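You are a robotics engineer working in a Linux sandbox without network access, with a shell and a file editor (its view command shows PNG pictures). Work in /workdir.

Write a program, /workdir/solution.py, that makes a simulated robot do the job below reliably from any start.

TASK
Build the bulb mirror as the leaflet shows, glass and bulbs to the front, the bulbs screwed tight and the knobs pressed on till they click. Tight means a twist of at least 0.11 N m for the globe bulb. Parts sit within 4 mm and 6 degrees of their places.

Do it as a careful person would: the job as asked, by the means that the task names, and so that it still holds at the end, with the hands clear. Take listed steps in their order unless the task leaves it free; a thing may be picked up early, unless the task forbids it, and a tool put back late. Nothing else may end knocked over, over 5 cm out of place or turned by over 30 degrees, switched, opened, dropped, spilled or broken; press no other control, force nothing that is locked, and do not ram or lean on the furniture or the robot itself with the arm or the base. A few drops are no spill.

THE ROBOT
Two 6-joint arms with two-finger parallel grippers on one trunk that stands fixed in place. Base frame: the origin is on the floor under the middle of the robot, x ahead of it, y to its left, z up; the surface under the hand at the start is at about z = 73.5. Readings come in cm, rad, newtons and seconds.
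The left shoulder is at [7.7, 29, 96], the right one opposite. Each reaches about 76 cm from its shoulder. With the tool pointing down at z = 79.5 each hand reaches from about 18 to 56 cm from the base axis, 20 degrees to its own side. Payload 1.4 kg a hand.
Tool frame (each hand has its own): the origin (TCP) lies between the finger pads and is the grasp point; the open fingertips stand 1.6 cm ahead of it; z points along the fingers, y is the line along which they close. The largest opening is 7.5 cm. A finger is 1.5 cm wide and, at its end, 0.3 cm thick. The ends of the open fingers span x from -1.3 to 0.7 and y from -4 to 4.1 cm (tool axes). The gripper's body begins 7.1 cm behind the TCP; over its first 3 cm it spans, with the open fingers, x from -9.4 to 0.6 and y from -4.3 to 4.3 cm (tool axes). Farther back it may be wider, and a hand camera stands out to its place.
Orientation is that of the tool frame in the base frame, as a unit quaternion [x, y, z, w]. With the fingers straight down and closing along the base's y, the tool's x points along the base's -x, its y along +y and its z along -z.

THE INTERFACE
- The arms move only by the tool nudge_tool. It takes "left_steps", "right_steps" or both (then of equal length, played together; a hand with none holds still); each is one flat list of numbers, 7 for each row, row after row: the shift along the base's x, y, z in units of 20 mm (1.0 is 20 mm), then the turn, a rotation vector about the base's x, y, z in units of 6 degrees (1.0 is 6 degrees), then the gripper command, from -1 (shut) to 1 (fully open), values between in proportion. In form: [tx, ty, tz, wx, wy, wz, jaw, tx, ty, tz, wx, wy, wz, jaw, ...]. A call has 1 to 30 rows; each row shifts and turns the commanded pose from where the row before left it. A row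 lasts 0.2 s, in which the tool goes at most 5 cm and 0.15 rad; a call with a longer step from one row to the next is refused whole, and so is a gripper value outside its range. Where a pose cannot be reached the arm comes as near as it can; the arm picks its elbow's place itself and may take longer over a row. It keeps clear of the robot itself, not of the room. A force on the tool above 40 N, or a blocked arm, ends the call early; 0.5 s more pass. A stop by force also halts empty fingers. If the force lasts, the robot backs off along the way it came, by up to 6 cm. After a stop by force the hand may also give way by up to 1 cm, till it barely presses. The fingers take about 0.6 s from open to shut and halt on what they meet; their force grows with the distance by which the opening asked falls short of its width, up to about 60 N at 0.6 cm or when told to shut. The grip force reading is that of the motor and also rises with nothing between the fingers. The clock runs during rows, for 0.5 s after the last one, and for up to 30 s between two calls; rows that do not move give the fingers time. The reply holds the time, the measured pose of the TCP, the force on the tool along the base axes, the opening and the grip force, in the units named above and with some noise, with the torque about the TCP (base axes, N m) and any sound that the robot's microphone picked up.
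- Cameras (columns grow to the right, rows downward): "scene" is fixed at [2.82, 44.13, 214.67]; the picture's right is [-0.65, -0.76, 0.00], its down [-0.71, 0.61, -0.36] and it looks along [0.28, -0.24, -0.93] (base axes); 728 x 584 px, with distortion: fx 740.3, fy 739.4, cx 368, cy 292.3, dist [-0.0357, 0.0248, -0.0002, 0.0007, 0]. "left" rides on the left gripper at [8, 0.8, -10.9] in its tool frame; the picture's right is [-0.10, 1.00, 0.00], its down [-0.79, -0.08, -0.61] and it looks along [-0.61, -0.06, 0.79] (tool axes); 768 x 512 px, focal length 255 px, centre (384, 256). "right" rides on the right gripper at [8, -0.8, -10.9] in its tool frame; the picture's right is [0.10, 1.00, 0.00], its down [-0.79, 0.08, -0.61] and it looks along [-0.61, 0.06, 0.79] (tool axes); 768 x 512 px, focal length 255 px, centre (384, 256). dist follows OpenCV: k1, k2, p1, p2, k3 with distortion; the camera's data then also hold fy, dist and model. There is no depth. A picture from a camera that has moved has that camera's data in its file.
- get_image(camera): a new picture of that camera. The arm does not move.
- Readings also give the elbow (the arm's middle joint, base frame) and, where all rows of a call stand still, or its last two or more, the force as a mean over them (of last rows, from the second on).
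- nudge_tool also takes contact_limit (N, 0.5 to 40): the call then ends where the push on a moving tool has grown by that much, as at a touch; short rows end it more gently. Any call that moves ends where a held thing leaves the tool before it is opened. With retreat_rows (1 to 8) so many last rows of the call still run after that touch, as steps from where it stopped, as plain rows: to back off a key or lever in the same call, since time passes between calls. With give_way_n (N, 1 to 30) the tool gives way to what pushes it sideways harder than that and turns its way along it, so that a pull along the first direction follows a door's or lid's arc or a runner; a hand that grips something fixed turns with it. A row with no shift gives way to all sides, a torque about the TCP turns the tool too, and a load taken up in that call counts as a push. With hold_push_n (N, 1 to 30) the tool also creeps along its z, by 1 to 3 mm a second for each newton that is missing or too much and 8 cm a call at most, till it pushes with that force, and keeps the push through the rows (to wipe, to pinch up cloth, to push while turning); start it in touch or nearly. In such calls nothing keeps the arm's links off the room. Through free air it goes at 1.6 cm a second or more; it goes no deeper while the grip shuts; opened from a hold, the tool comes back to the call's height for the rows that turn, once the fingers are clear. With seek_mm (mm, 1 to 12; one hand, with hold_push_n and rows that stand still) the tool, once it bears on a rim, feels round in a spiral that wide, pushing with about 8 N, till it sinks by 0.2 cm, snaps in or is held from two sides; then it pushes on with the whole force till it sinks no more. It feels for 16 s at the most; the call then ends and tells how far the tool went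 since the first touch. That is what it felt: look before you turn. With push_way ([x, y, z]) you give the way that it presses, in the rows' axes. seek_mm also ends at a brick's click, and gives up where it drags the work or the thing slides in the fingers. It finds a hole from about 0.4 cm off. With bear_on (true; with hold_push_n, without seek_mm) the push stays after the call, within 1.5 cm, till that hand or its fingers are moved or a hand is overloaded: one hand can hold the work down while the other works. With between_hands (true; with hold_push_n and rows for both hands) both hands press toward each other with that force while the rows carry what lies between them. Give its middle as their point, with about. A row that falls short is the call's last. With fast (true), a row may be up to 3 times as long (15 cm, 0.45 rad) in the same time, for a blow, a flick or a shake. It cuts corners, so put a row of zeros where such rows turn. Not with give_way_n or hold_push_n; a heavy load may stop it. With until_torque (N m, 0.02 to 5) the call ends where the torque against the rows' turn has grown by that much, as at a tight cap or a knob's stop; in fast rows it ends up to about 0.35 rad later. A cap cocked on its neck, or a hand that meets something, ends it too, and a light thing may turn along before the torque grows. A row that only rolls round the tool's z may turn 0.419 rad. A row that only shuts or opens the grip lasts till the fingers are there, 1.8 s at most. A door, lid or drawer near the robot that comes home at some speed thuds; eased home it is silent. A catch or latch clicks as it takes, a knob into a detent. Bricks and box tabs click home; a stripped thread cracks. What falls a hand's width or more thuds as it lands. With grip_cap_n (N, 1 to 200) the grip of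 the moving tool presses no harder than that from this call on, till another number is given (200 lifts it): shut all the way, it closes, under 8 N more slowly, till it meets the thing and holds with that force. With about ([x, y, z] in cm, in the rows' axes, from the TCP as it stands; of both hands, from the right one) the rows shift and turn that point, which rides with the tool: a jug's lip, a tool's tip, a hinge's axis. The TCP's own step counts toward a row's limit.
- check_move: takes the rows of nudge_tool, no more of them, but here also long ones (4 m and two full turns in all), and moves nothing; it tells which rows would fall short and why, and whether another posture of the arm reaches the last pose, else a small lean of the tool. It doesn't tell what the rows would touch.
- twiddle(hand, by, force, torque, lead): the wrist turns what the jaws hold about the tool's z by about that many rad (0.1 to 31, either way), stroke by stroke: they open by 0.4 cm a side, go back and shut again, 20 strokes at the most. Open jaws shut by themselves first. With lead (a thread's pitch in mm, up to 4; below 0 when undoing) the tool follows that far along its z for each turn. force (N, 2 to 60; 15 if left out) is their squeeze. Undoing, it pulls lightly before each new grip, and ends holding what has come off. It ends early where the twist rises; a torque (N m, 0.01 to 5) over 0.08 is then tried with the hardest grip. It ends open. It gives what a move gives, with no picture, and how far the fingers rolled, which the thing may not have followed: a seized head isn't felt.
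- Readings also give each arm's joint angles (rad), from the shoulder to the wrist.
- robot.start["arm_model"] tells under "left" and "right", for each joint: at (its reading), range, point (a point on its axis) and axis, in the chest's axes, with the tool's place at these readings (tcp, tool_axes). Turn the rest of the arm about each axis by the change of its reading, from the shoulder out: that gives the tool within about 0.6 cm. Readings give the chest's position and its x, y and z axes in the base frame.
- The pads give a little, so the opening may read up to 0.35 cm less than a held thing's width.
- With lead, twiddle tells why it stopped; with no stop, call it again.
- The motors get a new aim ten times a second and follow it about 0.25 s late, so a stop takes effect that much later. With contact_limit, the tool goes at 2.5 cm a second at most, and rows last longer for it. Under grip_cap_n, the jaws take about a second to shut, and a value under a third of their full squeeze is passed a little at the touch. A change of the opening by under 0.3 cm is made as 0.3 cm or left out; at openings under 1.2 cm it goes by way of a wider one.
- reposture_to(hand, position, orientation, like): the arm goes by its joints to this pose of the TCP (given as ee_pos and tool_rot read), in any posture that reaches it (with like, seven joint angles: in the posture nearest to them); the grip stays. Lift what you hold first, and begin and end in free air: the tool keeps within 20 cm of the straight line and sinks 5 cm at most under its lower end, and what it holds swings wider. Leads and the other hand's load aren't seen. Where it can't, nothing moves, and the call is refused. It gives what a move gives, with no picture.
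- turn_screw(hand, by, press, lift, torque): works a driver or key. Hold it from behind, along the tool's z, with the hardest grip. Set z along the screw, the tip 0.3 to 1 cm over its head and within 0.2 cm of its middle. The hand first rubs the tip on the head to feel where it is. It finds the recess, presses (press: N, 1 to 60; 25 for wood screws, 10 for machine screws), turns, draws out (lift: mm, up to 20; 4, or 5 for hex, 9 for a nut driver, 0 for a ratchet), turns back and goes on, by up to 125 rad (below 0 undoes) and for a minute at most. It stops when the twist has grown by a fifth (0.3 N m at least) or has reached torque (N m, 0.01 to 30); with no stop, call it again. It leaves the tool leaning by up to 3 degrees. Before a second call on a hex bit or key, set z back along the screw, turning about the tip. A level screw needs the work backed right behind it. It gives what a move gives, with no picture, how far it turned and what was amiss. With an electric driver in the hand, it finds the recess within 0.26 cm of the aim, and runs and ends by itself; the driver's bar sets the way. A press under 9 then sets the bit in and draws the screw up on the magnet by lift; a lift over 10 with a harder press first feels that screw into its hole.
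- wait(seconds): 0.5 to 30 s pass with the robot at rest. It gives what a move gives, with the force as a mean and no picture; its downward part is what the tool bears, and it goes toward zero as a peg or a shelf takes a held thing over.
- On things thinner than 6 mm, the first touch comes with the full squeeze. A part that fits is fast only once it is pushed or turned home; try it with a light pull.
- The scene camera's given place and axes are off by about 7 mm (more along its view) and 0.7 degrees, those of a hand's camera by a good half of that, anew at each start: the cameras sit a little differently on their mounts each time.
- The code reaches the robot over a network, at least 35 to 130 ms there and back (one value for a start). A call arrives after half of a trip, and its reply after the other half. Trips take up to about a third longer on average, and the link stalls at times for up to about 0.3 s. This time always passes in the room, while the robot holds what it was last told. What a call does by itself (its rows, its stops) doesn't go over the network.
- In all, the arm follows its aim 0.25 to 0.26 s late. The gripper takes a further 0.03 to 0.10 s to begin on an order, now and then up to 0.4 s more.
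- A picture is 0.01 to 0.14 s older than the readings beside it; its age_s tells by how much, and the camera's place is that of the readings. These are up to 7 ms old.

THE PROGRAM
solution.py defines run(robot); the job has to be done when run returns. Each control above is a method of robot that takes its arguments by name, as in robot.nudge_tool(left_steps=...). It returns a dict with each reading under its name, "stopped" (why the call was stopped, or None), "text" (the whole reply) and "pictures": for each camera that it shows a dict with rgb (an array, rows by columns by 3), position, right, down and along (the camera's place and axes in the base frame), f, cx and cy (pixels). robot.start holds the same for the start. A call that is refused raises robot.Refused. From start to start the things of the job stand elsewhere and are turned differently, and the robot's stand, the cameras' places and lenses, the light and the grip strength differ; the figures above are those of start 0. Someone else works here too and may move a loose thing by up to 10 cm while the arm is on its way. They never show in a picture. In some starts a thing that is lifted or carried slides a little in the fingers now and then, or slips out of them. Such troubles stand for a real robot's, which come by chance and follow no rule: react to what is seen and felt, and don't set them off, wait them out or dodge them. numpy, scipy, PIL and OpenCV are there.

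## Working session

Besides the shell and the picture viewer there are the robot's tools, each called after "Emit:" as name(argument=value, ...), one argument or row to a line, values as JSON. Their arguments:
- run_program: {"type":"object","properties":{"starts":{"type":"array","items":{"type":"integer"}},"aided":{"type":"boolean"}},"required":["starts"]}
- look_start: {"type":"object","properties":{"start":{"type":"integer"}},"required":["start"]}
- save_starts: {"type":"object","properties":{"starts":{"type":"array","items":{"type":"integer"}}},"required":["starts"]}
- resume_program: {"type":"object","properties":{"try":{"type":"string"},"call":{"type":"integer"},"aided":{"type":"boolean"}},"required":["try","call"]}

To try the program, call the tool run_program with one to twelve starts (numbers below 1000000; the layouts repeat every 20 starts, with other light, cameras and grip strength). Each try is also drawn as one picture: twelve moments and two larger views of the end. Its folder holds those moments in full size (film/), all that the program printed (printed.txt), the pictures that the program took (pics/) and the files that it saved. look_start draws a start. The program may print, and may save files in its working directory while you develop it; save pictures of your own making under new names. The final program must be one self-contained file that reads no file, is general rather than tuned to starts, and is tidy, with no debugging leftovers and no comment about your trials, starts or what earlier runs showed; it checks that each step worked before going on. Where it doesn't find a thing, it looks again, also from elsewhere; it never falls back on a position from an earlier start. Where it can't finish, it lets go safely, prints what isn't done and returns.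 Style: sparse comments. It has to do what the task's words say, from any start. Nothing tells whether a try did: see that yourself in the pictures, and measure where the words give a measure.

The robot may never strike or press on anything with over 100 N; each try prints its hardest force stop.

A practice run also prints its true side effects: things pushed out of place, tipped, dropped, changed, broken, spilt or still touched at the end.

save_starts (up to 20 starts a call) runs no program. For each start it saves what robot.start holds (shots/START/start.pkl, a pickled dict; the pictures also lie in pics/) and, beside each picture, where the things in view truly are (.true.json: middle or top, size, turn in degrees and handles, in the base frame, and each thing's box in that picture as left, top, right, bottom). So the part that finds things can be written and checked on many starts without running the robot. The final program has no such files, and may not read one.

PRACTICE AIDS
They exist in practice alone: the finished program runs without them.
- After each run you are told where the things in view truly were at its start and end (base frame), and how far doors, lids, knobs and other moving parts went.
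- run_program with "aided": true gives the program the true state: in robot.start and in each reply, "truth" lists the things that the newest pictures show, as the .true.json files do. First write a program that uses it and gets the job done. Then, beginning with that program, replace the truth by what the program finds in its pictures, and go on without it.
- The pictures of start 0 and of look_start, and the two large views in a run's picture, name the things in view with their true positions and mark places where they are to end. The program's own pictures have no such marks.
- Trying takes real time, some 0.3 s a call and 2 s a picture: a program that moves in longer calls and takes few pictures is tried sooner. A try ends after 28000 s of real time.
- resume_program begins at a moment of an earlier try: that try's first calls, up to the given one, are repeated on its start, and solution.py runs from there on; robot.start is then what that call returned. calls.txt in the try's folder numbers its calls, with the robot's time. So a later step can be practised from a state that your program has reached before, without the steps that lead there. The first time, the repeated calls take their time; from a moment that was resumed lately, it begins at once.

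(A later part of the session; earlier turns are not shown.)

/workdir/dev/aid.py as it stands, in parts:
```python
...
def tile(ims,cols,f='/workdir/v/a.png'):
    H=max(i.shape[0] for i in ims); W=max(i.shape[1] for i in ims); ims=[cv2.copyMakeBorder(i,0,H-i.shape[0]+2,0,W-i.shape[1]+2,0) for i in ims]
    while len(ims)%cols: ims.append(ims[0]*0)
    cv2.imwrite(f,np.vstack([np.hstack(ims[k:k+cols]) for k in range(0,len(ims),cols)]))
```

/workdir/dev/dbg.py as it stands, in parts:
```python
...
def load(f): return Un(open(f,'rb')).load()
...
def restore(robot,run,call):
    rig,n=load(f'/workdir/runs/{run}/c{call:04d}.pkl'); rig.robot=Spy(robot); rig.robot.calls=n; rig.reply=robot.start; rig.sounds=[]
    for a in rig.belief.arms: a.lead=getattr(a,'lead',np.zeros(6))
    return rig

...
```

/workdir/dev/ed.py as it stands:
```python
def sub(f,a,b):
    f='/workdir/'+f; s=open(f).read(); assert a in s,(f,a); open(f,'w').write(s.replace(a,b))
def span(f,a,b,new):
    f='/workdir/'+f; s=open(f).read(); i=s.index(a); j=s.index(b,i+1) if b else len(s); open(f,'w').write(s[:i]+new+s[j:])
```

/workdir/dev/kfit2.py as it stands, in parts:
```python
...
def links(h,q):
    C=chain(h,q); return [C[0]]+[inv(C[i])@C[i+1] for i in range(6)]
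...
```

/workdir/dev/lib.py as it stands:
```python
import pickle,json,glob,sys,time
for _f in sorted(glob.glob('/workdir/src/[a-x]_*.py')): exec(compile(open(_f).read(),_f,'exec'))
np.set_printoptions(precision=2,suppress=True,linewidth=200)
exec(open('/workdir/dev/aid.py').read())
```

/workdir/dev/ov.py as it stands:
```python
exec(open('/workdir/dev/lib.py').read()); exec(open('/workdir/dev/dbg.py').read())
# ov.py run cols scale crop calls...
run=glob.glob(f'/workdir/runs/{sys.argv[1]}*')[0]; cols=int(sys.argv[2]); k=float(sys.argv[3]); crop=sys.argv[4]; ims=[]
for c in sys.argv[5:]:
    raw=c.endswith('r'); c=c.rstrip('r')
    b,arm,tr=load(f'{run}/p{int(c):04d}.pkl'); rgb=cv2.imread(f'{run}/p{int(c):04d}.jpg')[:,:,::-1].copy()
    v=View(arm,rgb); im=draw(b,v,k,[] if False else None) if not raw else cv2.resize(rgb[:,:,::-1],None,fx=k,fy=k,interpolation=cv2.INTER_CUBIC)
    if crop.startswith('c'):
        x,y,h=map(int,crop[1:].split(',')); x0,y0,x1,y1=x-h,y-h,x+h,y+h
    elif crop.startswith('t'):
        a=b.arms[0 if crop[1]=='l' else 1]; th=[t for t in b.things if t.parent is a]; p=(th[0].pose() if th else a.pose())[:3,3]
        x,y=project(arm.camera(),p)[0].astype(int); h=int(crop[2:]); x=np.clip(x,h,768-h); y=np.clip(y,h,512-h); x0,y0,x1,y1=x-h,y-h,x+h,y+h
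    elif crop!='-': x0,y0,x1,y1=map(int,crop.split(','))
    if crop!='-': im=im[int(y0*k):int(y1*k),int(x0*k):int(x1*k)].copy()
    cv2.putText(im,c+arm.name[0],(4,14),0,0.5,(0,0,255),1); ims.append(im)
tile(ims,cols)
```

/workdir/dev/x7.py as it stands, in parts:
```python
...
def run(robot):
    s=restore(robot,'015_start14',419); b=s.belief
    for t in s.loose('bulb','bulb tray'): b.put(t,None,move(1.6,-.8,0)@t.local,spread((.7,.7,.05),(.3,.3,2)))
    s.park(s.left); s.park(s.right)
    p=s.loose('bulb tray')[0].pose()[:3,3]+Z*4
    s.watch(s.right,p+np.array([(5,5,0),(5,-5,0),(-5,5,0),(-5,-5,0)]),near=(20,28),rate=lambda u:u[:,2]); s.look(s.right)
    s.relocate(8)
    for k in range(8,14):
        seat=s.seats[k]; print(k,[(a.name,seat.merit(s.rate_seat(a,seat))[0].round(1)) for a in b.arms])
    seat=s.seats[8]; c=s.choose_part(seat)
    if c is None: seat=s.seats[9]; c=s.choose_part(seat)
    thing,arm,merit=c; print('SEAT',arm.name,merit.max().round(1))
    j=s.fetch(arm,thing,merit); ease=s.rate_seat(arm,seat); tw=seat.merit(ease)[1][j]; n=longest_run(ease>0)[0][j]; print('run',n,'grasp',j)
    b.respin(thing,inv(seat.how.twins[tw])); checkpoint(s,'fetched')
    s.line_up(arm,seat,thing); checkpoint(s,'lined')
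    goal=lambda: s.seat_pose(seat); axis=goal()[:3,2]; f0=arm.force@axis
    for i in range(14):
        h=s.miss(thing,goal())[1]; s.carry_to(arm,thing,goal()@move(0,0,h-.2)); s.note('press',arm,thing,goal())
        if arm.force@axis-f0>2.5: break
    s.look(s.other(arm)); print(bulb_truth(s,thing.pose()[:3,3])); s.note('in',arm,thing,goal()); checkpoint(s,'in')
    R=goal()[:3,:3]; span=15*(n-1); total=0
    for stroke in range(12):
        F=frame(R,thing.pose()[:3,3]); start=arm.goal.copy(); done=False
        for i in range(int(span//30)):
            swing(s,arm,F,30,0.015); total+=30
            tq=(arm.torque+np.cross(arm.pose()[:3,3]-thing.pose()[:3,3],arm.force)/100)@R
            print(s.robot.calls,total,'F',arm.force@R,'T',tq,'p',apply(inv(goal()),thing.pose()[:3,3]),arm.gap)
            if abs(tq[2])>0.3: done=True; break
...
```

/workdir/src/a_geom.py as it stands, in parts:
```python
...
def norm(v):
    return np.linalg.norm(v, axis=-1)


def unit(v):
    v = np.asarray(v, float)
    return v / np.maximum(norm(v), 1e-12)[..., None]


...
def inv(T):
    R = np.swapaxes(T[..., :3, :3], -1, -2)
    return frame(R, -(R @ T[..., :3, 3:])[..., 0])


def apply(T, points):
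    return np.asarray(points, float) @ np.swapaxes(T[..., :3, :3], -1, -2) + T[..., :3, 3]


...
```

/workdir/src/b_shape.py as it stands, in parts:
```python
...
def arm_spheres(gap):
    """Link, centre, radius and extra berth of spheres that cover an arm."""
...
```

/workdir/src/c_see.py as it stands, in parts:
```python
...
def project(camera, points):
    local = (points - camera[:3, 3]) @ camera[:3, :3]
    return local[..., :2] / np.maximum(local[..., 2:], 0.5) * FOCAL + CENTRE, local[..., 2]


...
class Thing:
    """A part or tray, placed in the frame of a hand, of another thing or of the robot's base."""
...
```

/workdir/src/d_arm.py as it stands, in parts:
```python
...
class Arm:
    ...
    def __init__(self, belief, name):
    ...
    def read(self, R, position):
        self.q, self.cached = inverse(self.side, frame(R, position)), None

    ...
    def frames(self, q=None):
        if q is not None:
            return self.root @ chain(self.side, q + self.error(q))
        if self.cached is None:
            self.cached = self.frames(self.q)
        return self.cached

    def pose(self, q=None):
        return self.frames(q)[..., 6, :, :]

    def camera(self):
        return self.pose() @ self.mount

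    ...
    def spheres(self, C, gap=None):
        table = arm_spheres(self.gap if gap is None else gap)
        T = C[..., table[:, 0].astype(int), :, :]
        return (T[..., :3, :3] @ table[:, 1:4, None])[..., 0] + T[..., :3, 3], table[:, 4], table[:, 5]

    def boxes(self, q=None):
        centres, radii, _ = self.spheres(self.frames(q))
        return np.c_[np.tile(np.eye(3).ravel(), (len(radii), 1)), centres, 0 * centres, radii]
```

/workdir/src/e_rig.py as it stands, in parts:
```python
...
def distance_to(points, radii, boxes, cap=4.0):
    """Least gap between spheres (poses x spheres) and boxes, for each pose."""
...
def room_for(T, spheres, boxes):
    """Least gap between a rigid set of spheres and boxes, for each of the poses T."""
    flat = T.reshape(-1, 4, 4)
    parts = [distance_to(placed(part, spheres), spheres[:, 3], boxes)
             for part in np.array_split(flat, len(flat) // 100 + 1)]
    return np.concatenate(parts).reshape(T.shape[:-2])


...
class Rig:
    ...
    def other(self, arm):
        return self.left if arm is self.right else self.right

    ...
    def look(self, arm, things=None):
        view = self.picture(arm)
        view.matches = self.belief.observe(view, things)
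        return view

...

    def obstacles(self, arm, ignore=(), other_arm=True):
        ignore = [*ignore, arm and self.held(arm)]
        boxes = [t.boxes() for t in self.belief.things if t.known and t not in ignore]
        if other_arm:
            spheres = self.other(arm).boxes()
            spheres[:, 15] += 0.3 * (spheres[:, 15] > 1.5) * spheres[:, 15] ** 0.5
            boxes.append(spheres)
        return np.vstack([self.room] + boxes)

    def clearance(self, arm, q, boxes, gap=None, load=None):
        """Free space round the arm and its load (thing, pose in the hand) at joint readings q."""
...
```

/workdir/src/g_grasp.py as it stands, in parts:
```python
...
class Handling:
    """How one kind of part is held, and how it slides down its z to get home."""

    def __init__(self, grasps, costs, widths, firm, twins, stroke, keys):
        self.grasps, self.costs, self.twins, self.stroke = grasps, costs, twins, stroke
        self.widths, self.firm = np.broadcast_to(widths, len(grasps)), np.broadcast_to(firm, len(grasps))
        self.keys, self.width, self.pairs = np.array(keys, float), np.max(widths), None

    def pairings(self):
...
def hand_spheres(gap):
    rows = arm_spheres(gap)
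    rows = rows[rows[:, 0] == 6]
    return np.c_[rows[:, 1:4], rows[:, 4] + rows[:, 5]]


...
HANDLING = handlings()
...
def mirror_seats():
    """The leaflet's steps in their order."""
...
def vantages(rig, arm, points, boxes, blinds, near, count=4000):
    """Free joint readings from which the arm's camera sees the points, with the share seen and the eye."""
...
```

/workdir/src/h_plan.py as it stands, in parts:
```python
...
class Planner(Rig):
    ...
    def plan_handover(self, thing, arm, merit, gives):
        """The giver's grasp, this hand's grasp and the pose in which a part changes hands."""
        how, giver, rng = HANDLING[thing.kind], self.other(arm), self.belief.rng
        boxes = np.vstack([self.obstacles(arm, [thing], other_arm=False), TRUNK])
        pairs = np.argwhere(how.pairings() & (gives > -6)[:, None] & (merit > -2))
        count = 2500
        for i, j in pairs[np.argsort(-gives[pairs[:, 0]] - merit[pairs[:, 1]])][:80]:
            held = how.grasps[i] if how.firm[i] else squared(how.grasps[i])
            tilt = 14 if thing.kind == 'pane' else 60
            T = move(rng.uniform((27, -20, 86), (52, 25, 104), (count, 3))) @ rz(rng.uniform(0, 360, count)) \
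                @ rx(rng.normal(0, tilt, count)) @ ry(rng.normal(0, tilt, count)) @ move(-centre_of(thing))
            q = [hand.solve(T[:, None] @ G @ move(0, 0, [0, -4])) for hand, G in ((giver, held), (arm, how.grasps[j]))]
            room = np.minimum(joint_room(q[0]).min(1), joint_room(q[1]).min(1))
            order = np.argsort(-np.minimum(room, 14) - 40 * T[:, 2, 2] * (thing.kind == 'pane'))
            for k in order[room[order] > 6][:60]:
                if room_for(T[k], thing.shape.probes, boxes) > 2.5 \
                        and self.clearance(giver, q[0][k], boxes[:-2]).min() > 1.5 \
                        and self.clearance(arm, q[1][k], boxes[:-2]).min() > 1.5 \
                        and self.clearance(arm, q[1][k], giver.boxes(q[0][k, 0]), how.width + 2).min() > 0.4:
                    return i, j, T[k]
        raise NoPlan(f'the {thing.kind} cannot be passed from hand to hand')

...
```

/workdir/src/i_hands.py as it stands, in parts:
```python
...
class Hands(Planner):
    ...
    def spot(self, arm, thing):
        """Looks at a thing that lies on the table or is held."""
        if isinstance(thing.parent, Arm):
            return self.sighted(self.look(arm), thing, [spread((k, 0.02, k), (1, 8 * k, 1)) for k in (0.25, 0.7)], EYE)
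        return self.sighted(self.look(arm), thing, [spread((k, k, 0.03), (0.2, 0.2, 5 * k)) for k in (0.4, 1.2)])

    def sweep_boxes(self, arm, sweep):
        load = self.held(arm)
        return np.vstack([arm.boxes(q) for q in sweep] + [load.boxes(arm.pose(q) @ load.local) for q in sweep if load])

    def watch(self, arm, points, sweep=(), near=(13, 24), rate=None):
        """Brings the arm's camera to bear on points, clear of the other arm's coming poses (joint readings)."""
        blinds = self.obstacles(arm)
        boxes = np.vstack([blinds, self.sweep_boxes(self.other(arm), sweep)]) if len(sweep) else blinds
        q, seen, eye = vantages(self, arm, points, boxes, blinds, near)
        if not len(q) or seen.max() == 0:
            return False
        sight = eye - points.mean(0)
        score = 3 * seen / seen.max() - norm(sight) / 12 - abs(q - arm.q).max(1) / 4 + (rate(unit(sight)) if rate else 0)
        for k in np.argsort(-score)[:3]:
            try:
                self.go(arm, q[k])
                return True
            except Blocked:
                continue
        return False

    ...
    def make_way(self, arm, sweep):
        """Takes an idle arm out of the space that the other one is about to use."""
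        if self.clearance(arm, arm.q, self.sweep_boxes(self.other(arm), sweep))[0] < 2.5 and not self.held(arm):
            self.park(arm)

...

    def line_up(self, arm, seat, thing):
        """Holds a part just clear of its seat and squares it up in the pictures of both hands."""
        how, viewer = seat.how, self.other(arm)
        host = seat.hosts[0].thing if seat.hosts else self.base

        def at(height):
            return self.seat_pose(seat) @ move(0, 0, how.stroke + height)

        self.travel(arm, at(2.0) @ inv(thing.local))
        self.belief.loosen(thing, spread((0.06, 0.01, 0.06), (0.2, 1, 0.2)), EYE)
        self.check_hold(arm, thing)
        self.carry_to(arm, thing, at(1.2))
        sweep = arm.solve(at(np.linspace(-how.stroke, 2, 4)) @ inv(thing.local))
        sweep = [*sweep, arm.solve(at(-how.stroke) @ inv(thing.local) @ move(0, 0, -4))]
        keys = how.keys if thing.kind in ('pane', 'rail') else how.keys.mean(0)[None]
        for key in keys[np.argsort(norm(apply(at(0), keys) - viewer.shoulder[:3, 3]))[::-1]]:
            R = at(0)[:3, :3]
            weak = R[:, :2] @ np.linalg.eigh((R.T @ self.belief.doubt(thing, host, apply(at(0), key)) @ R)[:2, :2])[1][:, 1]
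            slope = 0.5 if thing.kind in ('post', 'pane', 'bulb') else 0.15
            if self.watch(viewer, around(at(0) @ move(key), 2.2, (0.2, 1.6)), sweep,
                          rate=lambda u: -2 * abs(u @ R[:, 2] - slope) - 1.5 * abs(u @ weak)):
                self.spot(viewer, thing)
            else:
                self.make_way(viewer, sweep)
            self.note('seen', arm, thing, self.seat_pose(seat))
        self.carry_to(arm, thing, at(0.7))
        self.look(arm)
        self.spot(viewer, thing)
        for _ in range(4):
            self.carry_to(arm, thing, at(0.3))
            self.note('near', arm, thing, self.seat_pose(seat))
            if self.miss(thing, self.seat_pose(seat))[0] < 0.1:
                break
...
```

View /workdir/v/a.png

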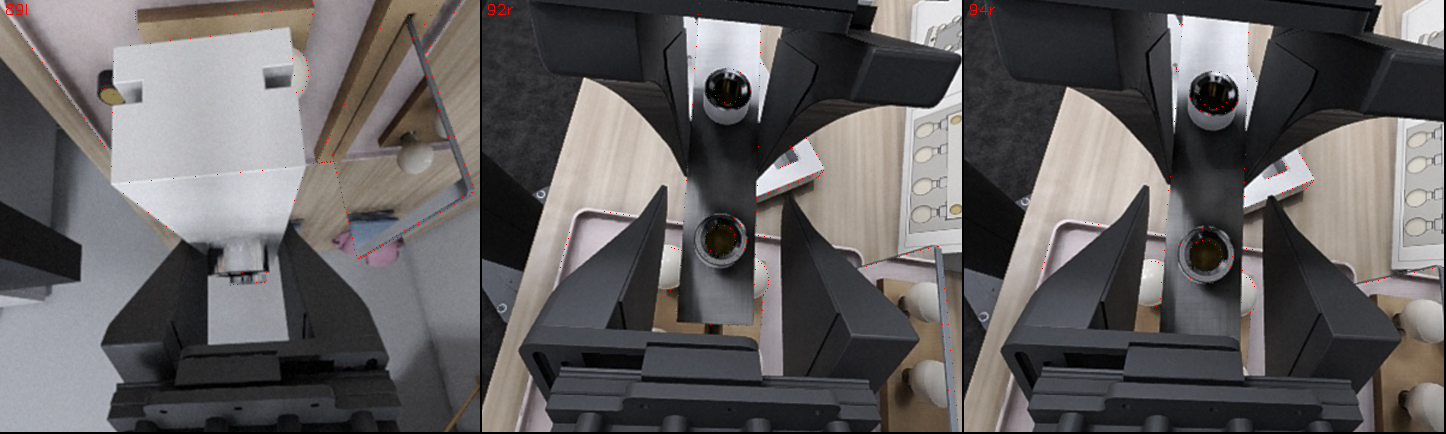

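```bash
cd /workdir; cat > /tmp/a.py <<'E'
exec(open('/workdir/dev/lib.py').read()); exec(open('/workdir/dev/dbg.py').read())
b,arm,tr=load('/workdir/runs/015_start9/p0094.pkl')
l,r=b.arms
def sp(a):
    c,rad,_=a.spheres(a.frames()); return c,rad,arm_spheres(a.gap)
A,B=sp(l),sp(r); D=cdist(A[0],B[0])-A[1][:,None]-B[1]
for i,j in np.dstack(np.unravel_index(np.argsort(D.ravel()),D.shape))[0][:8]: print(D[i,j].round(2),A[2][i,:5],B[2][j,:5])
post=[t for t in b.things if t.parent is l][0]
print(inv(r.pose())@post.pose()); print(inv(r.pose())@l.pose())
print(distance_to(B[0][None],B[1],post.boxes()))
# find views in which the other hand's camera is close and in view
for run in('015_start14','015_start9','017_start14'):
  for f in sorted(glob.glob(f'/workdir/runs/{run}/p*.pkl')):
    b,arm,tr=load(f); o=[a for a in b.arms if a is not arm][0]
    uv,d=project(arm.camera(),o.camera()[:3,3])
    if 6<d<26 and 60<uv[0]<700 and 50<uv[1]<300: print(run,f[-8:-4],uv.round(),d.round(),unit(apply(inv(o.pose()),arm.camera()[:3,3])-(8,0,-11)))
E
python /tmp/a.py | head -50
```

```text
0.77 [ 6.   -1.8  -2.01  0.5   0.24] [ 6.   0.5 -3.   1.4  0.2]
0.88 [ 6.   -2.6  -2.07 -0.5   0.3 ] [ 6.   0.5 -3.   1.4  0.2]
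0.98 [ 6.   -1.8   2.01  0.5   0.24] [6.  0.5 3.  1.4 0.2]
1.05 [ 6.   -2.6   2.07 -0.5   0.3 ] [6.  0.5 3.  1.4 0.2]
1.08 [ 6.   -1.8  -2.01  0.5   0.24] [ 6.  -0.3 -3.   1.4  0.2]
1.17 [ 6.   -2.6  -2.07 -0.5   0.3 ] [ 6.    0.45 -3.04  0.5   0.24]
1.26 [ 6.   -1.8   2.01  0.5   0.24] [ 6.  -0.3  3.   1.4  0.2]
1.34 [ 6.   -2.6   2.07 -0.5   0.3 ] [6.   0.45 3.04 0.5  0.24]
[[ 0.   -0.76 -0.65  6.55]
 [-1.   -0.01  0.01 -0.18]
 [-0.01  0.65 -0.76 11.1 ]
 [ 0.    0.    0.    1.  ]]
[[ 0.01  0.   -1.    1.16]
 [-0.01  1.    0.   -0.14]
 [ 1.    0.01  0.01  4.04]
 [ 0.    0.    0.    1.  ]]
[0.13]
015_start14 0091 [177. 287.] 17.0 [0.35 0.68 0.65]
015_start14 0106 [219. 289.] 21.0 [0.46 0.61 0.65]
015_start14 0126 [107. 211.] 14.0 [0.48 0.84 0.26]
015_start14 0137 [ 86. 189.] 13.0 [0.45 0.87 0.21]
015_start14 0142 [210. 245.] 14.0 [0.48 0.84 0.26]
015_start14 0157 [245. 254.] 17.0 [0.58 0.76 0.31]
015_start14 0249 [679. 293.] 23.0 [-0.9   0.16  0.41]
015_start14 0272 [116. 249.] 14.0 [0.54 0.63 0.56]
015_start14 0288 [150. 263.] 16.0 [0.6  0.6  0.53]
015_start14 0307 [309. 294.] 21.0 [-0.43 -0.66  0.62]
015_start14 0309 [174. 269.] 17.0 [-0.7  -0.24  0.67]
015_start14 0310 [310. 291.] 21.0 [-0.44 -0.67  0.6 ]
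015_start14 0319 [334. 276.] 21.0 [-0.5  -0.69  0.52]
015_start14 0322 [190. 269.] 19.0 [-0.74 -0.22  0.64]
015_start9 0108 [597. 181.] 14.0 [ 0.25 -0.96 -0.09]
015_start9 0126 [611. 144.] 14.0 [ 0.13 -0.88 -0.45]
015_start9 0141 [579. 175.] 16.0 [ 0.23 -0.87 -0.43]
017_start14 0468 [217. 272.] 18.0 [-0.44 -0.82  0.36]
017_start14 0484 [230. 268.] 18.0 [-0.43 -0.84  0.32]
017_start14 0488 [229. 268.] 18.0 [-0.43 -0.84  0.33]
```

```bash
cd /workdir; cat > /tmp/a.py <<'E'
exec(open('/workdir/dev/lib.py').read()); exec(open('/workdir/dev/dbg.py').read())
ims=[]
for run,c in(('015_start14',157),('015_start14',310),('015_start9',126),('017_start14',484)):
    b,arm,tr=load(f'/workdir/runs/{run}/p{c:04d}.pkl'); o=[a for a in b.arms if a is not arm][0]
    im=cv2.imread(f'/workdir/runs/{run}/p{c:04d}.jpg'); im=(255*(im/255.)**.6).astype(np.uint8)
    cs,rad,_=o.spheres(o.frames()); cam=arm.camera()
    for p,r in zip(cs,rad):
        if r<1.1: continue
        a=unit(p-cam[:3,3]); u=unit(np.cross(a,Z)); k=np.linspace(0,6.28,40)[:,None]; pts=p+r*(u*np.cos(k)+np.cross(a,u)*np.sin(k))
        uv,d=project(cam,pts)
        if d.min()>2: cv2.polylines(im,[uv.astype(np.int32)],1,(0,0,255),1)
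    ims.append(im)
tile(ims,2)
E
python /tmp/a.py
```

```text
(no output)
```

View /workdir/v/a.png

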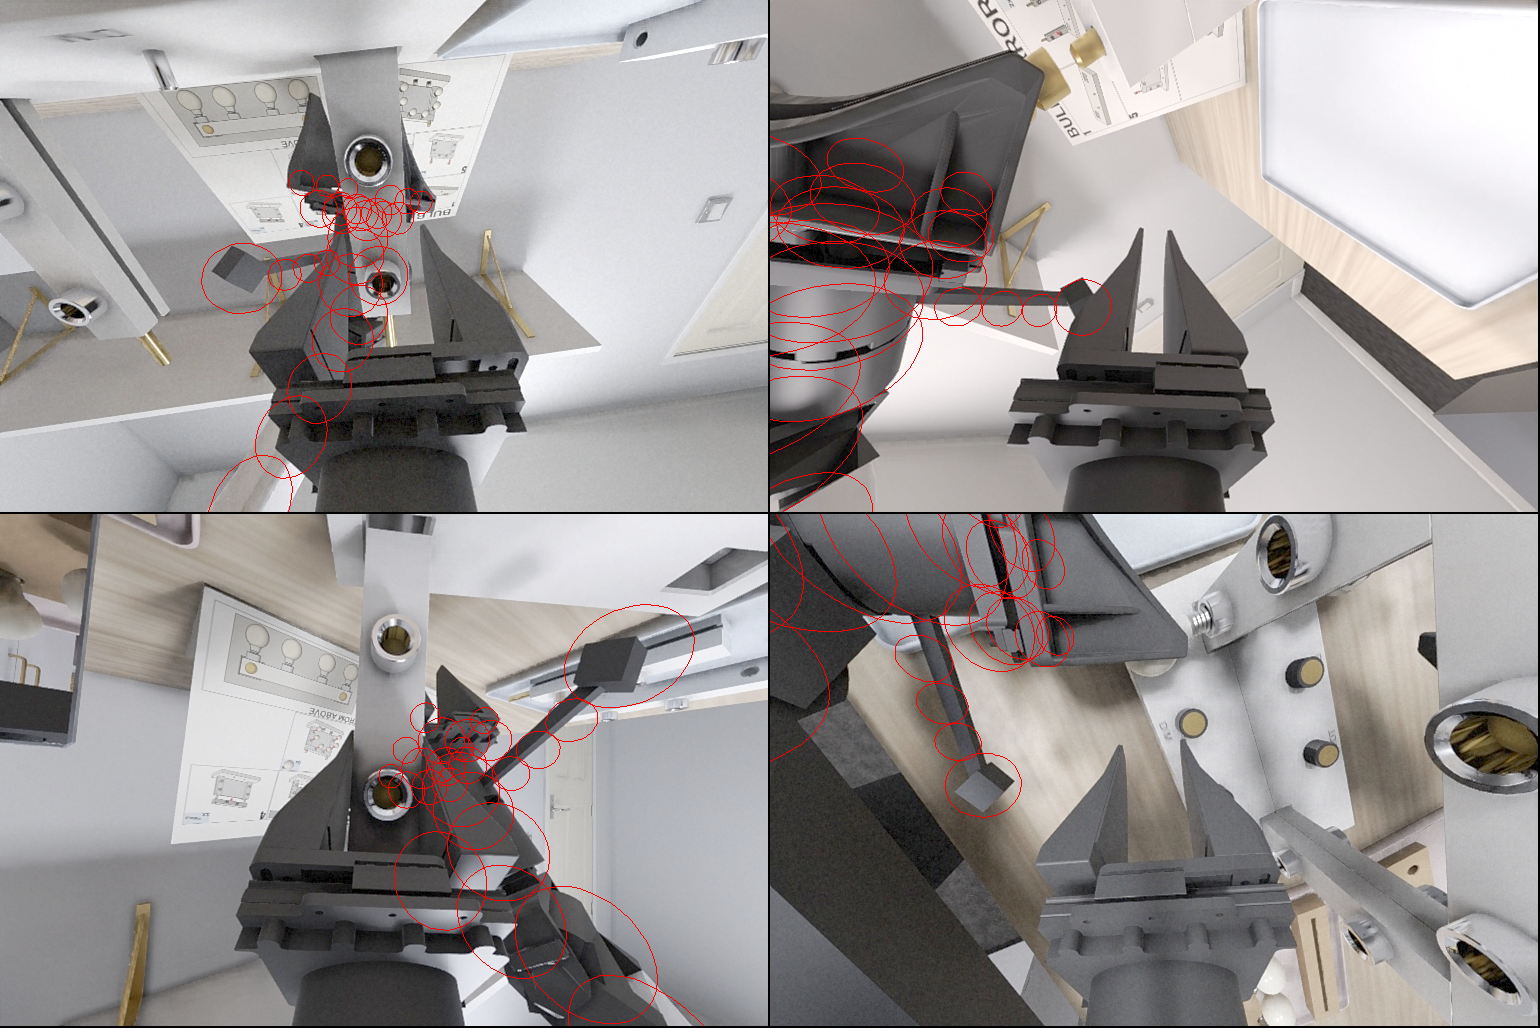

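```bash
cd /workdir; cat > /tmp/e.py <<'E'
exec(open('/workdir/dev/ed.py').read())
span('src/d_arm.py',"    def boxes(self, q=None):",None,'''    def boxes(self, q=None, berth=0):
        """The arm as an obstacle; the robot itself wants a wide berth between the arms' links."""
        centres, radii, _ = self.spheres(self.frames(q))
        radii = radii + berth * np.array([0, 3.4, 3.4, 2.2, 1.5, 0, 0.5])[arm_spheres(0)[:, 0].astype(int)] * (radii > 1.5)
        return np.c_[np.tile(np.eye(3).ravel(), (len(radii), 1)), centres, 0 * centres, radii]
''')
span('src/e_rig.py',"            spheres = self.other(arm).boxes()","        return np.vstack([self.room]","            boxes.append(self.other(arm).boxes(berth=berth))\n")
sub('src/e_rig.py',"def obstacles(self, arm, ignore=(), other_arm=True):","def obstacles(self, arm, ignore=(), other_arm=True, berth=1):")
sub('src/i_hands.py',"np.vstack([arm.boxes(q) for q in sweep]","np.vstack([arm.boxes(q, 1) for q in sweep]")
sub('src/i_hands.py',"""        blinds = self.obstacles(arm)
        boxes = np.vstack([blinds, self.sweep_boxes(self.other(arm), sweep)]) if len(sweep) else blinds
        q, seen, eye = vantages(self, arm, points, boxes, blinds, near)""","""        boxes = np.vstack([self.obstacles(arm)] + ([self.sweep_boxes(self.other(arm), sweep)] if len(sweep) else []))
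        q, seen, eye = vantages(self, arm, points, boxes, self.obstacles(arm, berth=0), near)""")
sub('src/h_plan.py',"""                        and self.clearance(arm, q[1][k], giver.boxes(q[0][k, 0]), how.width + 2).min() > 0.4:""","""                        and self.clearance(arm, q[1][k], giver.boxes(q[0][k, 0], 1), how.width + 2).min() > 0.4:""")
sub('src/g_grasp.py',"""    def __init__(self, grasps, costs, widths, firm, twins, stroke, keys):
        self.grasps, self.costs, self.twins, self.stroke = grasps, costs, twins, stroke
        self.widths, self.firm = np.broadcast_to(widths, len(grasps)), np.broadcast_to(firm, len(grasps))
        self.keys, self.width, self.pairs = np.array(keys, float), np.max(widths), None
""","""    def __init__(self, kind, grasps, costs, widths, firm, twins, stroke, keys):
        body = hand_spheres(0)
        clear = room_for(grasps, body[body[:, 3] > 1.5], Thing(kind).boxes()) > 0.2
        self.grasps, self.costs, self.twins, self.stroke = grasps[clear], costs[clear], twins, stroke
        self.widths, self.firm = (np.broadcast_to(values, len(grasps))[clear] for values in (widths, firm))
        self.keys, self.width, self.pairs = np.array(keys, float), np.max(widths), None
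""")
import re
f='/workdir/src/g_grasp.py'; s=open(f).read()
s=re.sub(r"table\['(\w+)'\] = Handling\(",lambda m:f"table['{m[1]}'] = Handling('{m[1]}', ",s); open(f,'w').write(s)
sub('src/i_hands.py',"def line_up(self, arm, seat, thing):","def line_up(self, arm, seat, thing, both=True):")
sub('src/i_hands.py',"""        for key in keys[np.argsort(norm(apply(at(0), keys) - viewer.shoulder[:3, 3]))[::-1]]:""","""        self.make_way(viewer, sweep)
        for key in keys[np.argsort(norm(apply(at(0), keys) - viewer.shoulder[:3, 3]))[::-1]] if both else []:""")
sub('src/i_hands.py',"""        self.look(arm)
        self.spot(viewer, thing)
        for _ in range(4):""","""        self.look(arm)
        if both:
            self.spot(viewer, thing)
        for _ in range(4):""")
sub('dev/x7.py',"s.line_up(arm,seat,thing)","s.line_up(arm,seat,thing,False)")
sub('dev/x7.py',"s.look(s.other(arm))","s.look(arm)")
sub('dev/x7.py',"seat=s.seats[8]; c","seat=s.seats[10]; c")
sub('dev/x7.py',"s=restore(robot,'015_start14',419); b=s.belief","s=restore(robot,'015_start14',419); b=s.belief\n    for a,n in zip(s.seats,mirror_seats()): a.how,a.poses,a.free=n.how,n.poses,n.free")
E
python /tmp/e.py; dev/mk.sh x7; python -c "
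exec(open('/workdir/dev/lib.py').read()); print({k:len(h.grasps) for k,h in HANDLING.items()})"
```

```text
{'post': 78, 'rail': 48, 'pane': 750, 'bulb': 7, 'knob': 26, 'finial': 26}
```

Emit:
resume_program(
  try="015_start14",
  call=419,
  aided=true,
)

```text
start 14: the program ran to its end; ended at 897 s after 104 calls; force stops 0; side effects: lamp bulb is still touched; picture: runs/018_start14/film.png
truly, at the start (base frame, cm): mirror base middle [36.0, -4.3, 75.5], turned -87.0 degrees; mirror post middle [39.7, 28.5, 76.0], turned -91.0 degrees; mirror post middle [39.5, 20.8, 76.0], turned -91.0 degrees; mirror top rail middle [39.2, 36.4, 76.0], turned -1.0 degrees; gold finial middle [23.9, 33.1, 75.5], turned -91.0 degrees; gold finial middle [23.4, 28.7, 75.5], turned 94.0 degrees; mirror pane middle [46.8, -34.9, 82.1], turned -92.0 degrees; globe bulb middle [30.1, -27.0, 77.3], turned -92.0 degrees; globe bulb middle [29.8, -34.4, 77.3], turned -92.0 degrees; globe bulb middle [29.6, -41.8, 77.3], turned -92.0 degrees; globe bulb middle [37.6, -27.3, 77.3], turned -92.0 degrees; globe bulb middle [37.3, -34.7, 77.3], turned -92.0 degrees; globe bulb middle [37.1, -42.0, 77.3], turned -92.0 degrees; control knob middle [23.5, -30.2, 74.8], turned -92.0 degrees; control knob middle [23.2, -38.2, 74.8], turned -92.0 degrees; bulb tray middle [35.3, -34.6, 74.8], turned -92.0 degrees
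truly, at the end (base frame, cm): mirror base middle [44.6, -0.9, 75.5], turned -87.0 degrees; mirror post middle [46.6, -11.6, 85.9], turned -87.0 degrees; mirror post middle [45.5, 9.4, 85.9], turned -87.0 degrees; mirror top rail middle [46.1, -1.4, 94.4], turned -87.0 degrees; gold finial middle [47.3, -11.8, 97.8], turned 123.0 degrees; gold finial middle [46.1, 9.1, 98.0], turned -72.0 degrees; mirror pane middle [47.1, -1.0, 84.6], turned -87.0 degrees; globe bulb middle [41.4, 9.1, 88.7], turned -88.0 degrees; globe bulb middle [31.4, -35.1, 77.3], turned -93.0 degrees; globe bulb middle [31.1, -42.6, 77.3], turned -94.0 degrees; globe bulb middle [40.2, -28.3, 77.2], turned -94.0 degrees; globe bulb middle [39.9, -35.9, 77.2], turned -95.0 degrees; globe bulb middle [38.5, -42.9, 77.3], turned -93.0 degrees; control knob middle [41.4, 2.8, 77.5], turned -42.0 degrees; control knob middle [41.8, -4.9, 77.5], turned 136.0 degrees; frame parts tray middle [36.8, 28.8, 74.3], turned -91.0 degrees
: 90, 'foot_top_z': [86.3, 91.1]}
regrip 3.74 [-0.25 -0.2  -0.92]
486 270 F [-2.43 -0.41 -2.95] T [ 0.1 -0.   0.1] p [-0.13  0.17 -0.04] 3.74
487 300 F [-1.33  0.3  -1.28] T [-0.06 -0.06  0.03] p [-0.09  0.18 -0.05] 3.74
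488 330 F [-0.52 -0.   -1.33] T [-0.05 -0.04  0.01] p [-0.01  0.15 -0.01] 3.74
489 360 F [ 0.86  0.4  -0.95] T [ 0.01 -0.05  0.09] p [-0.04  0.07 -0.04] 3.74
  look 490 r po0.61/2/1 po0.66/3/1 ra0.45/2/0 pa0.83/1/1 kn0.79/1/0 kn0.86/1/0 ba0.37/1/0 bu0.51/1/0 bu0.33/0/0
{'centre': [41.1, 9.5, 88.7], 'yaw': -89.0, 'tilt': 90, 'foot_top_z': [86.2, 91.2]}
regrip 3.74 [-0.09  0.5  -0.11]
495 390 F [-1.49  0.1  -1.89] T [ 0.05 -0.01  0.  ] p [-0.13  0.17 -0.11] 3.74
496 420 F [-2.61 -0.1  -1.56] T [-0.02 -0.04  0.02] p [ 0.01  0.1  -0.04] 3.74
497 450 F [-1.73  0.1  -1.3 ] T [ 0.07 -0.02  0.01] p [ 0.01  0.08 -0.03] 3.74
498 480 F [ 0.33  0.1  -2.18] T [0.12 0.06 0.1 ] p [-0.02  0.01 -0.09] 3.74
  look 499 r po0.61/1/1 po0.69/2/1 ra0.35/1/0 pa0.87/1/1 kn0.79/1/0 kn0.84/1/0 ba0.36/2/0 bu0.47/1/0 bu0.27/0/0
{'centre': [41.2, 9.4, 88.7], 'yaw': -87.0, 'tilt': 90, 'foot_top_z': [85.9, 91.5]}
regrip 3.78 [ 0.83  0.3  -0.45]
504 510 F [-1.16 -0.1  -2.47] T [ 0.1  -0.02  0.01] p [-0.12  0.22 -0.12] 3.78
505 540 F [-1.03 -0.3  -2.97] T [ 0.   -0.03  0.04] p [-0.08  0.2  -0.1 ] 3.78
506 570 F [-1.37 -0.01 -3.99] T [ 0.14 -0.01  0.08] p [ 0.03  0.17 -0.02] 3.78
507 600 F [-0.23 -0.7  -2.92] T [0.21 0.13 0.11] p [-0.01  0.06 -0.08] 3.78
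  look 508 r po0.60/2/1 po0.67/3/1 ra0.35/1/0 pa0.89/1/1 kn0.81/1/0 kn0.84/1/0 ba0.36/2/0 bu0.45/1/0 bu0.32/0/0
{'centre': [41.3, 9.4, 88.7], 'yaw': 92.0, 'tilt': 90, 'foot_top_z': [86.2, 91.2]}
regrip 3.78 [ 1.2  -0.4   0.07]
513 630 F [-0.46 -0.1  -2.33] T [ 0.2  -0.05  0.05] p [-0.08  0.24 -0.16] 3.78
514 660 F [-1.47 -0.31 -3.89] T [ 0.12 -0.02  0.05] p [-0.04  0.22 -0.08] 3.78
515 690 F [-1.51 -0.6  -1.49] T [-0.03 -0.03  0.01] p [ 0.02  0.18 -0.07] 3.78
516 720 F [ 1.27  0.8  -1.13] T [0.1  0.02 0.23] p [ 0.05  0.07 -0.12] 3.78
  look 517 r po0.58/1/1 po0.64/2/1 ra0.32/2/0 pa0.93/1/1 kn0.81/1/0 kn0.84/1/0 ba0.37/2/0 bu0.47/1/0 bu0.41/0/0
{'centre': [41.4, 9.4, 88.7], 'yaw': -90.0, 'tilt': 90, 'foot_top_z': [86.3, 91.1]}
regrip 3.78 [-0.14  0.9   0.69]
522 750 F [-2.17  0.1  -2.33] T [ 0.09 -0.05  0.54] p [ 0.23  0.19 -0.09] 3.74
  look 523 r po0.49/1/2 ra0.19/1/1 pa0.63/2/1 ba0.55/2/1 bu0.36/0/0 fr0.71/2/1
{'centre': [41.4, 9.1, 88.7], 'yaw': -88.0, 'tilt': 90, 'foot_top_z': [86.1, 91.3]}
checkpoint tight 523 t 897.0
```

```bash
cd /workdir; cut -c1-150 runs/018_start14/printed.txt | sed -n '22,66p'; python dev/ov.py 018_start14 4 2 250,130,500,350 $(ls runs/018_start14/p0*.jpg | sed 's/.*p0//;s/.jpg//' | sed -n '9,16p')
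```

```text
  look 449 r po0.66/1/1 po0.81/1/1 pa0.85/1/0 kn0.90/2/0 kn0.90/1/0 bu0.61/1/1 ba0.73/1/0 bu0.52/1/0 bu0.96/0/1 bu0.81/1/1 bu0.82/1/1 bu0.83/0/1 bu0.7
run 10 grasp 4
checkpoint fetched 449 t 710.9
  look 451 r po0.66/1/1 ra0.80/1/1 pa0.94/0/1 kn0.85/1/1 ba0.62/1/0 fr0.63/1/1 bu0.82/0/1
  look 454 r po0.70/1/1 ra0.83/0/0 pa0.94/1/1 kn0.88/1/1 ba0.64/1/0 fr0.61/1/1 bu0.88/0/0
near 455 d [0.14 0.1  1.69] [-0.2 -0.3  0.5] sd [1.7 0.7 0.5] F [1.71 0.71 1.6 ] gap 3.82
near 456 d [-0.04  0.05  1.65] [-0.2  0.4  0. ] sd [1.7 0.7 0.5] F [-0.09  0.4  -0.11] gap 3.82
checkpoint lined 456 t 723.8
press 457 d [-0.13 -0.12  1.57] [-0.2  0.4 -0.1] sd [1.7 0.7 0.6] F [1.75 0.7  0.8 ] gap 3.82
press 458 d [ 0.03 -0.05  1.34] [ 0.4  0.2 -0.4] sd [1.7 0.8 0.6] F [ 1.36 -0.3   0.78] gap 3.82
press 459 d [ 0.05 -0.1   1.13] [-0.4 -0.   1.3] sd [1.8 0.8 0.6] F [ 0.76 -0.2   0.65] gap 3.82
press 460 d [ 0.03 -0.04  0.96] [-0.3 -0.3  0.5] sd [1.8 0.8 0.6] F [ 1.86 -0.6   0.81] gap 3.82
press 461 d [-0.   -0.01  0.78] [-0.   0.  -0.5] sd [1.8 0.8 0.6] F [-0.85  0.4   0.75] gap 3.82
press 462 d [-0.03 -0.01  0.59] [ 0.2  0.3 -0.5] sd [1.8 0.9 0.6] F [ 0.17 -1.3   0.51] gap 3.82
press 463 d [-0.06  0.08  0.45] [-0.2  0.1  0.4] sd [1.8 0.9 0.6] F [ 0.66 -0.29  2.34] gap 3.82
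press 464 d [-0.03  0.07  0.36] [-0.2  0.1  0.4] sd [1.8 0.9 0.6] F [0.95 0.91 4.26] gap 3.82
  look 465 r po0.64/2/1 ra0.68/4/1 pa0.94/1/1 kn0.84/2/1 ba0.53/1/0 fr0.58/1/1 bu0.85/1/0
{'centre': [41.2, 9.5, 88.8], 'yaw': -85.0, 'tilt': 89, 'foot_top_z': [86.2, 91.3]}
in 465 d [-0.13  0.08  0.44] [-0.   0.1  0.6] sd [1.7 0.7 0.5] F [0.95 0.91 4.26] gap 3.82
checkpoint in 465 t 734.0
466 30 F [-0.6   0.    1.67] T [-0.07  0.07 -0.01] p [-0.01  0.25  0.27] 3.82
467 60 F [-0.86 -1.2   1.05] T [-0.06 -0.07  0.01] p [0.03 0.31 0.13] 3.82
468 90 F [-1.31 -0.4   0.12] T [-0.   -0.09  0.07] p [0.08 0.28 0.14] 3.82
469 120 F [1.07 1.41 3.87] T [-0.2 -0.2  0.1] p [0.08 0.19 0.09] 3.82
  look 470 r po0.48/1/1 po0.62/3/1 ra0.27/1/0 pa0.84/1/1 kn0.55/3/0 kn0.54/3/1 ba0.44/2/0 bu0.49/0/1 bu0.85/1/0
{'centre': [41.5, 9.5, 88.9], 'yaw': -89.0, 'tilt': 88, 'foot_top_z': [86.0, 91.8]}
checkpoint stroke 470 t 747.2
pull [-2.35 -3.51 -2.54] [-0.05  0.2   0.46]
regrip 3.74 [-0.97 -0.3  -0.56]
477 150 F [-0.57  0.1  -2.24] T [ 0.03 -0.02  0.05] p [-0.07  0.12  0.03] 3.74
478 180 F [-2.07  0.3  -2.33] T [-0.02  0.01  0.06] p [-0.04  0.12  0.03] 3.74
479 210 F [-1.33  0.1  -1.18] T [-0.02 -0.02  0.04] p [-0.01  0.08  0.  ] 3.74
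480 240 F [ 0.96  0.2  -0.95] T [0.05 0.03 0.06] p [-0.11  0.02  0.03] 3.74
  look 481 r po0.61/2/1 po0.67/4/1 ra0.43/1/0 pa0.86/1/1 kn0.82/0/0 kn0.85/1/0 ba0.36/2/0 bu0.47/1/1 bu0.23/0/0
{'centre': [41.1, 9.5, 88.7], 'yaw': 93.0, 'tilt': 90, 'foot_top_z': [86.3, 91.1]}
regrip 3.74 [-0.25 -0.2  -0.92]
486 270 F [-2.43 -0.41 -2.95] T [ 0.1 -0.   0.1] p [-0.13  0.17 -0.04] 3.74
487 300 F [-1.33  0.3  -1.28] T [-0.06 -0.06  0.03] p [-0.09  0.18 -0.05] 3.74
488 330 F [-0.52 -0.   -1.33] T [-0.05 -0.04  0.01] p [-0.01  0.15 -0.01] 3.74
489 360 F [ 0.86  0.4  -0.95] T [ 0.01 -0.05  0.09] p [-0.04  0.07 -0.04] 3.74
  look 490 r po0.61/2/1 po0.66/3/1 ra0.45/2/0 pa0.83/1/1 kn0.79/1/0 kn0.86/1/0 ba0.37/1/0 bu0.51/1/0 bu0.33/0/0
{'centre': [41.1, 9.5, 88.7], 'yaw': -89.0, 'tilt': 90, 'foot_top_z': [86.2, 91.2]}
regrip 3.74 [-0.09  0.5  -0.11]
495 390 F [-1.49  0.1  -1.89] T [ 0.05 -0.01  0.  ] p [-0.13  0.17 -0.11] 3.74
496 420 F [-2.61 -0.1  -1.56] T [-0.02 -0.04  0.02] p [ 0.01  0.1  -0.04] 3.74
```

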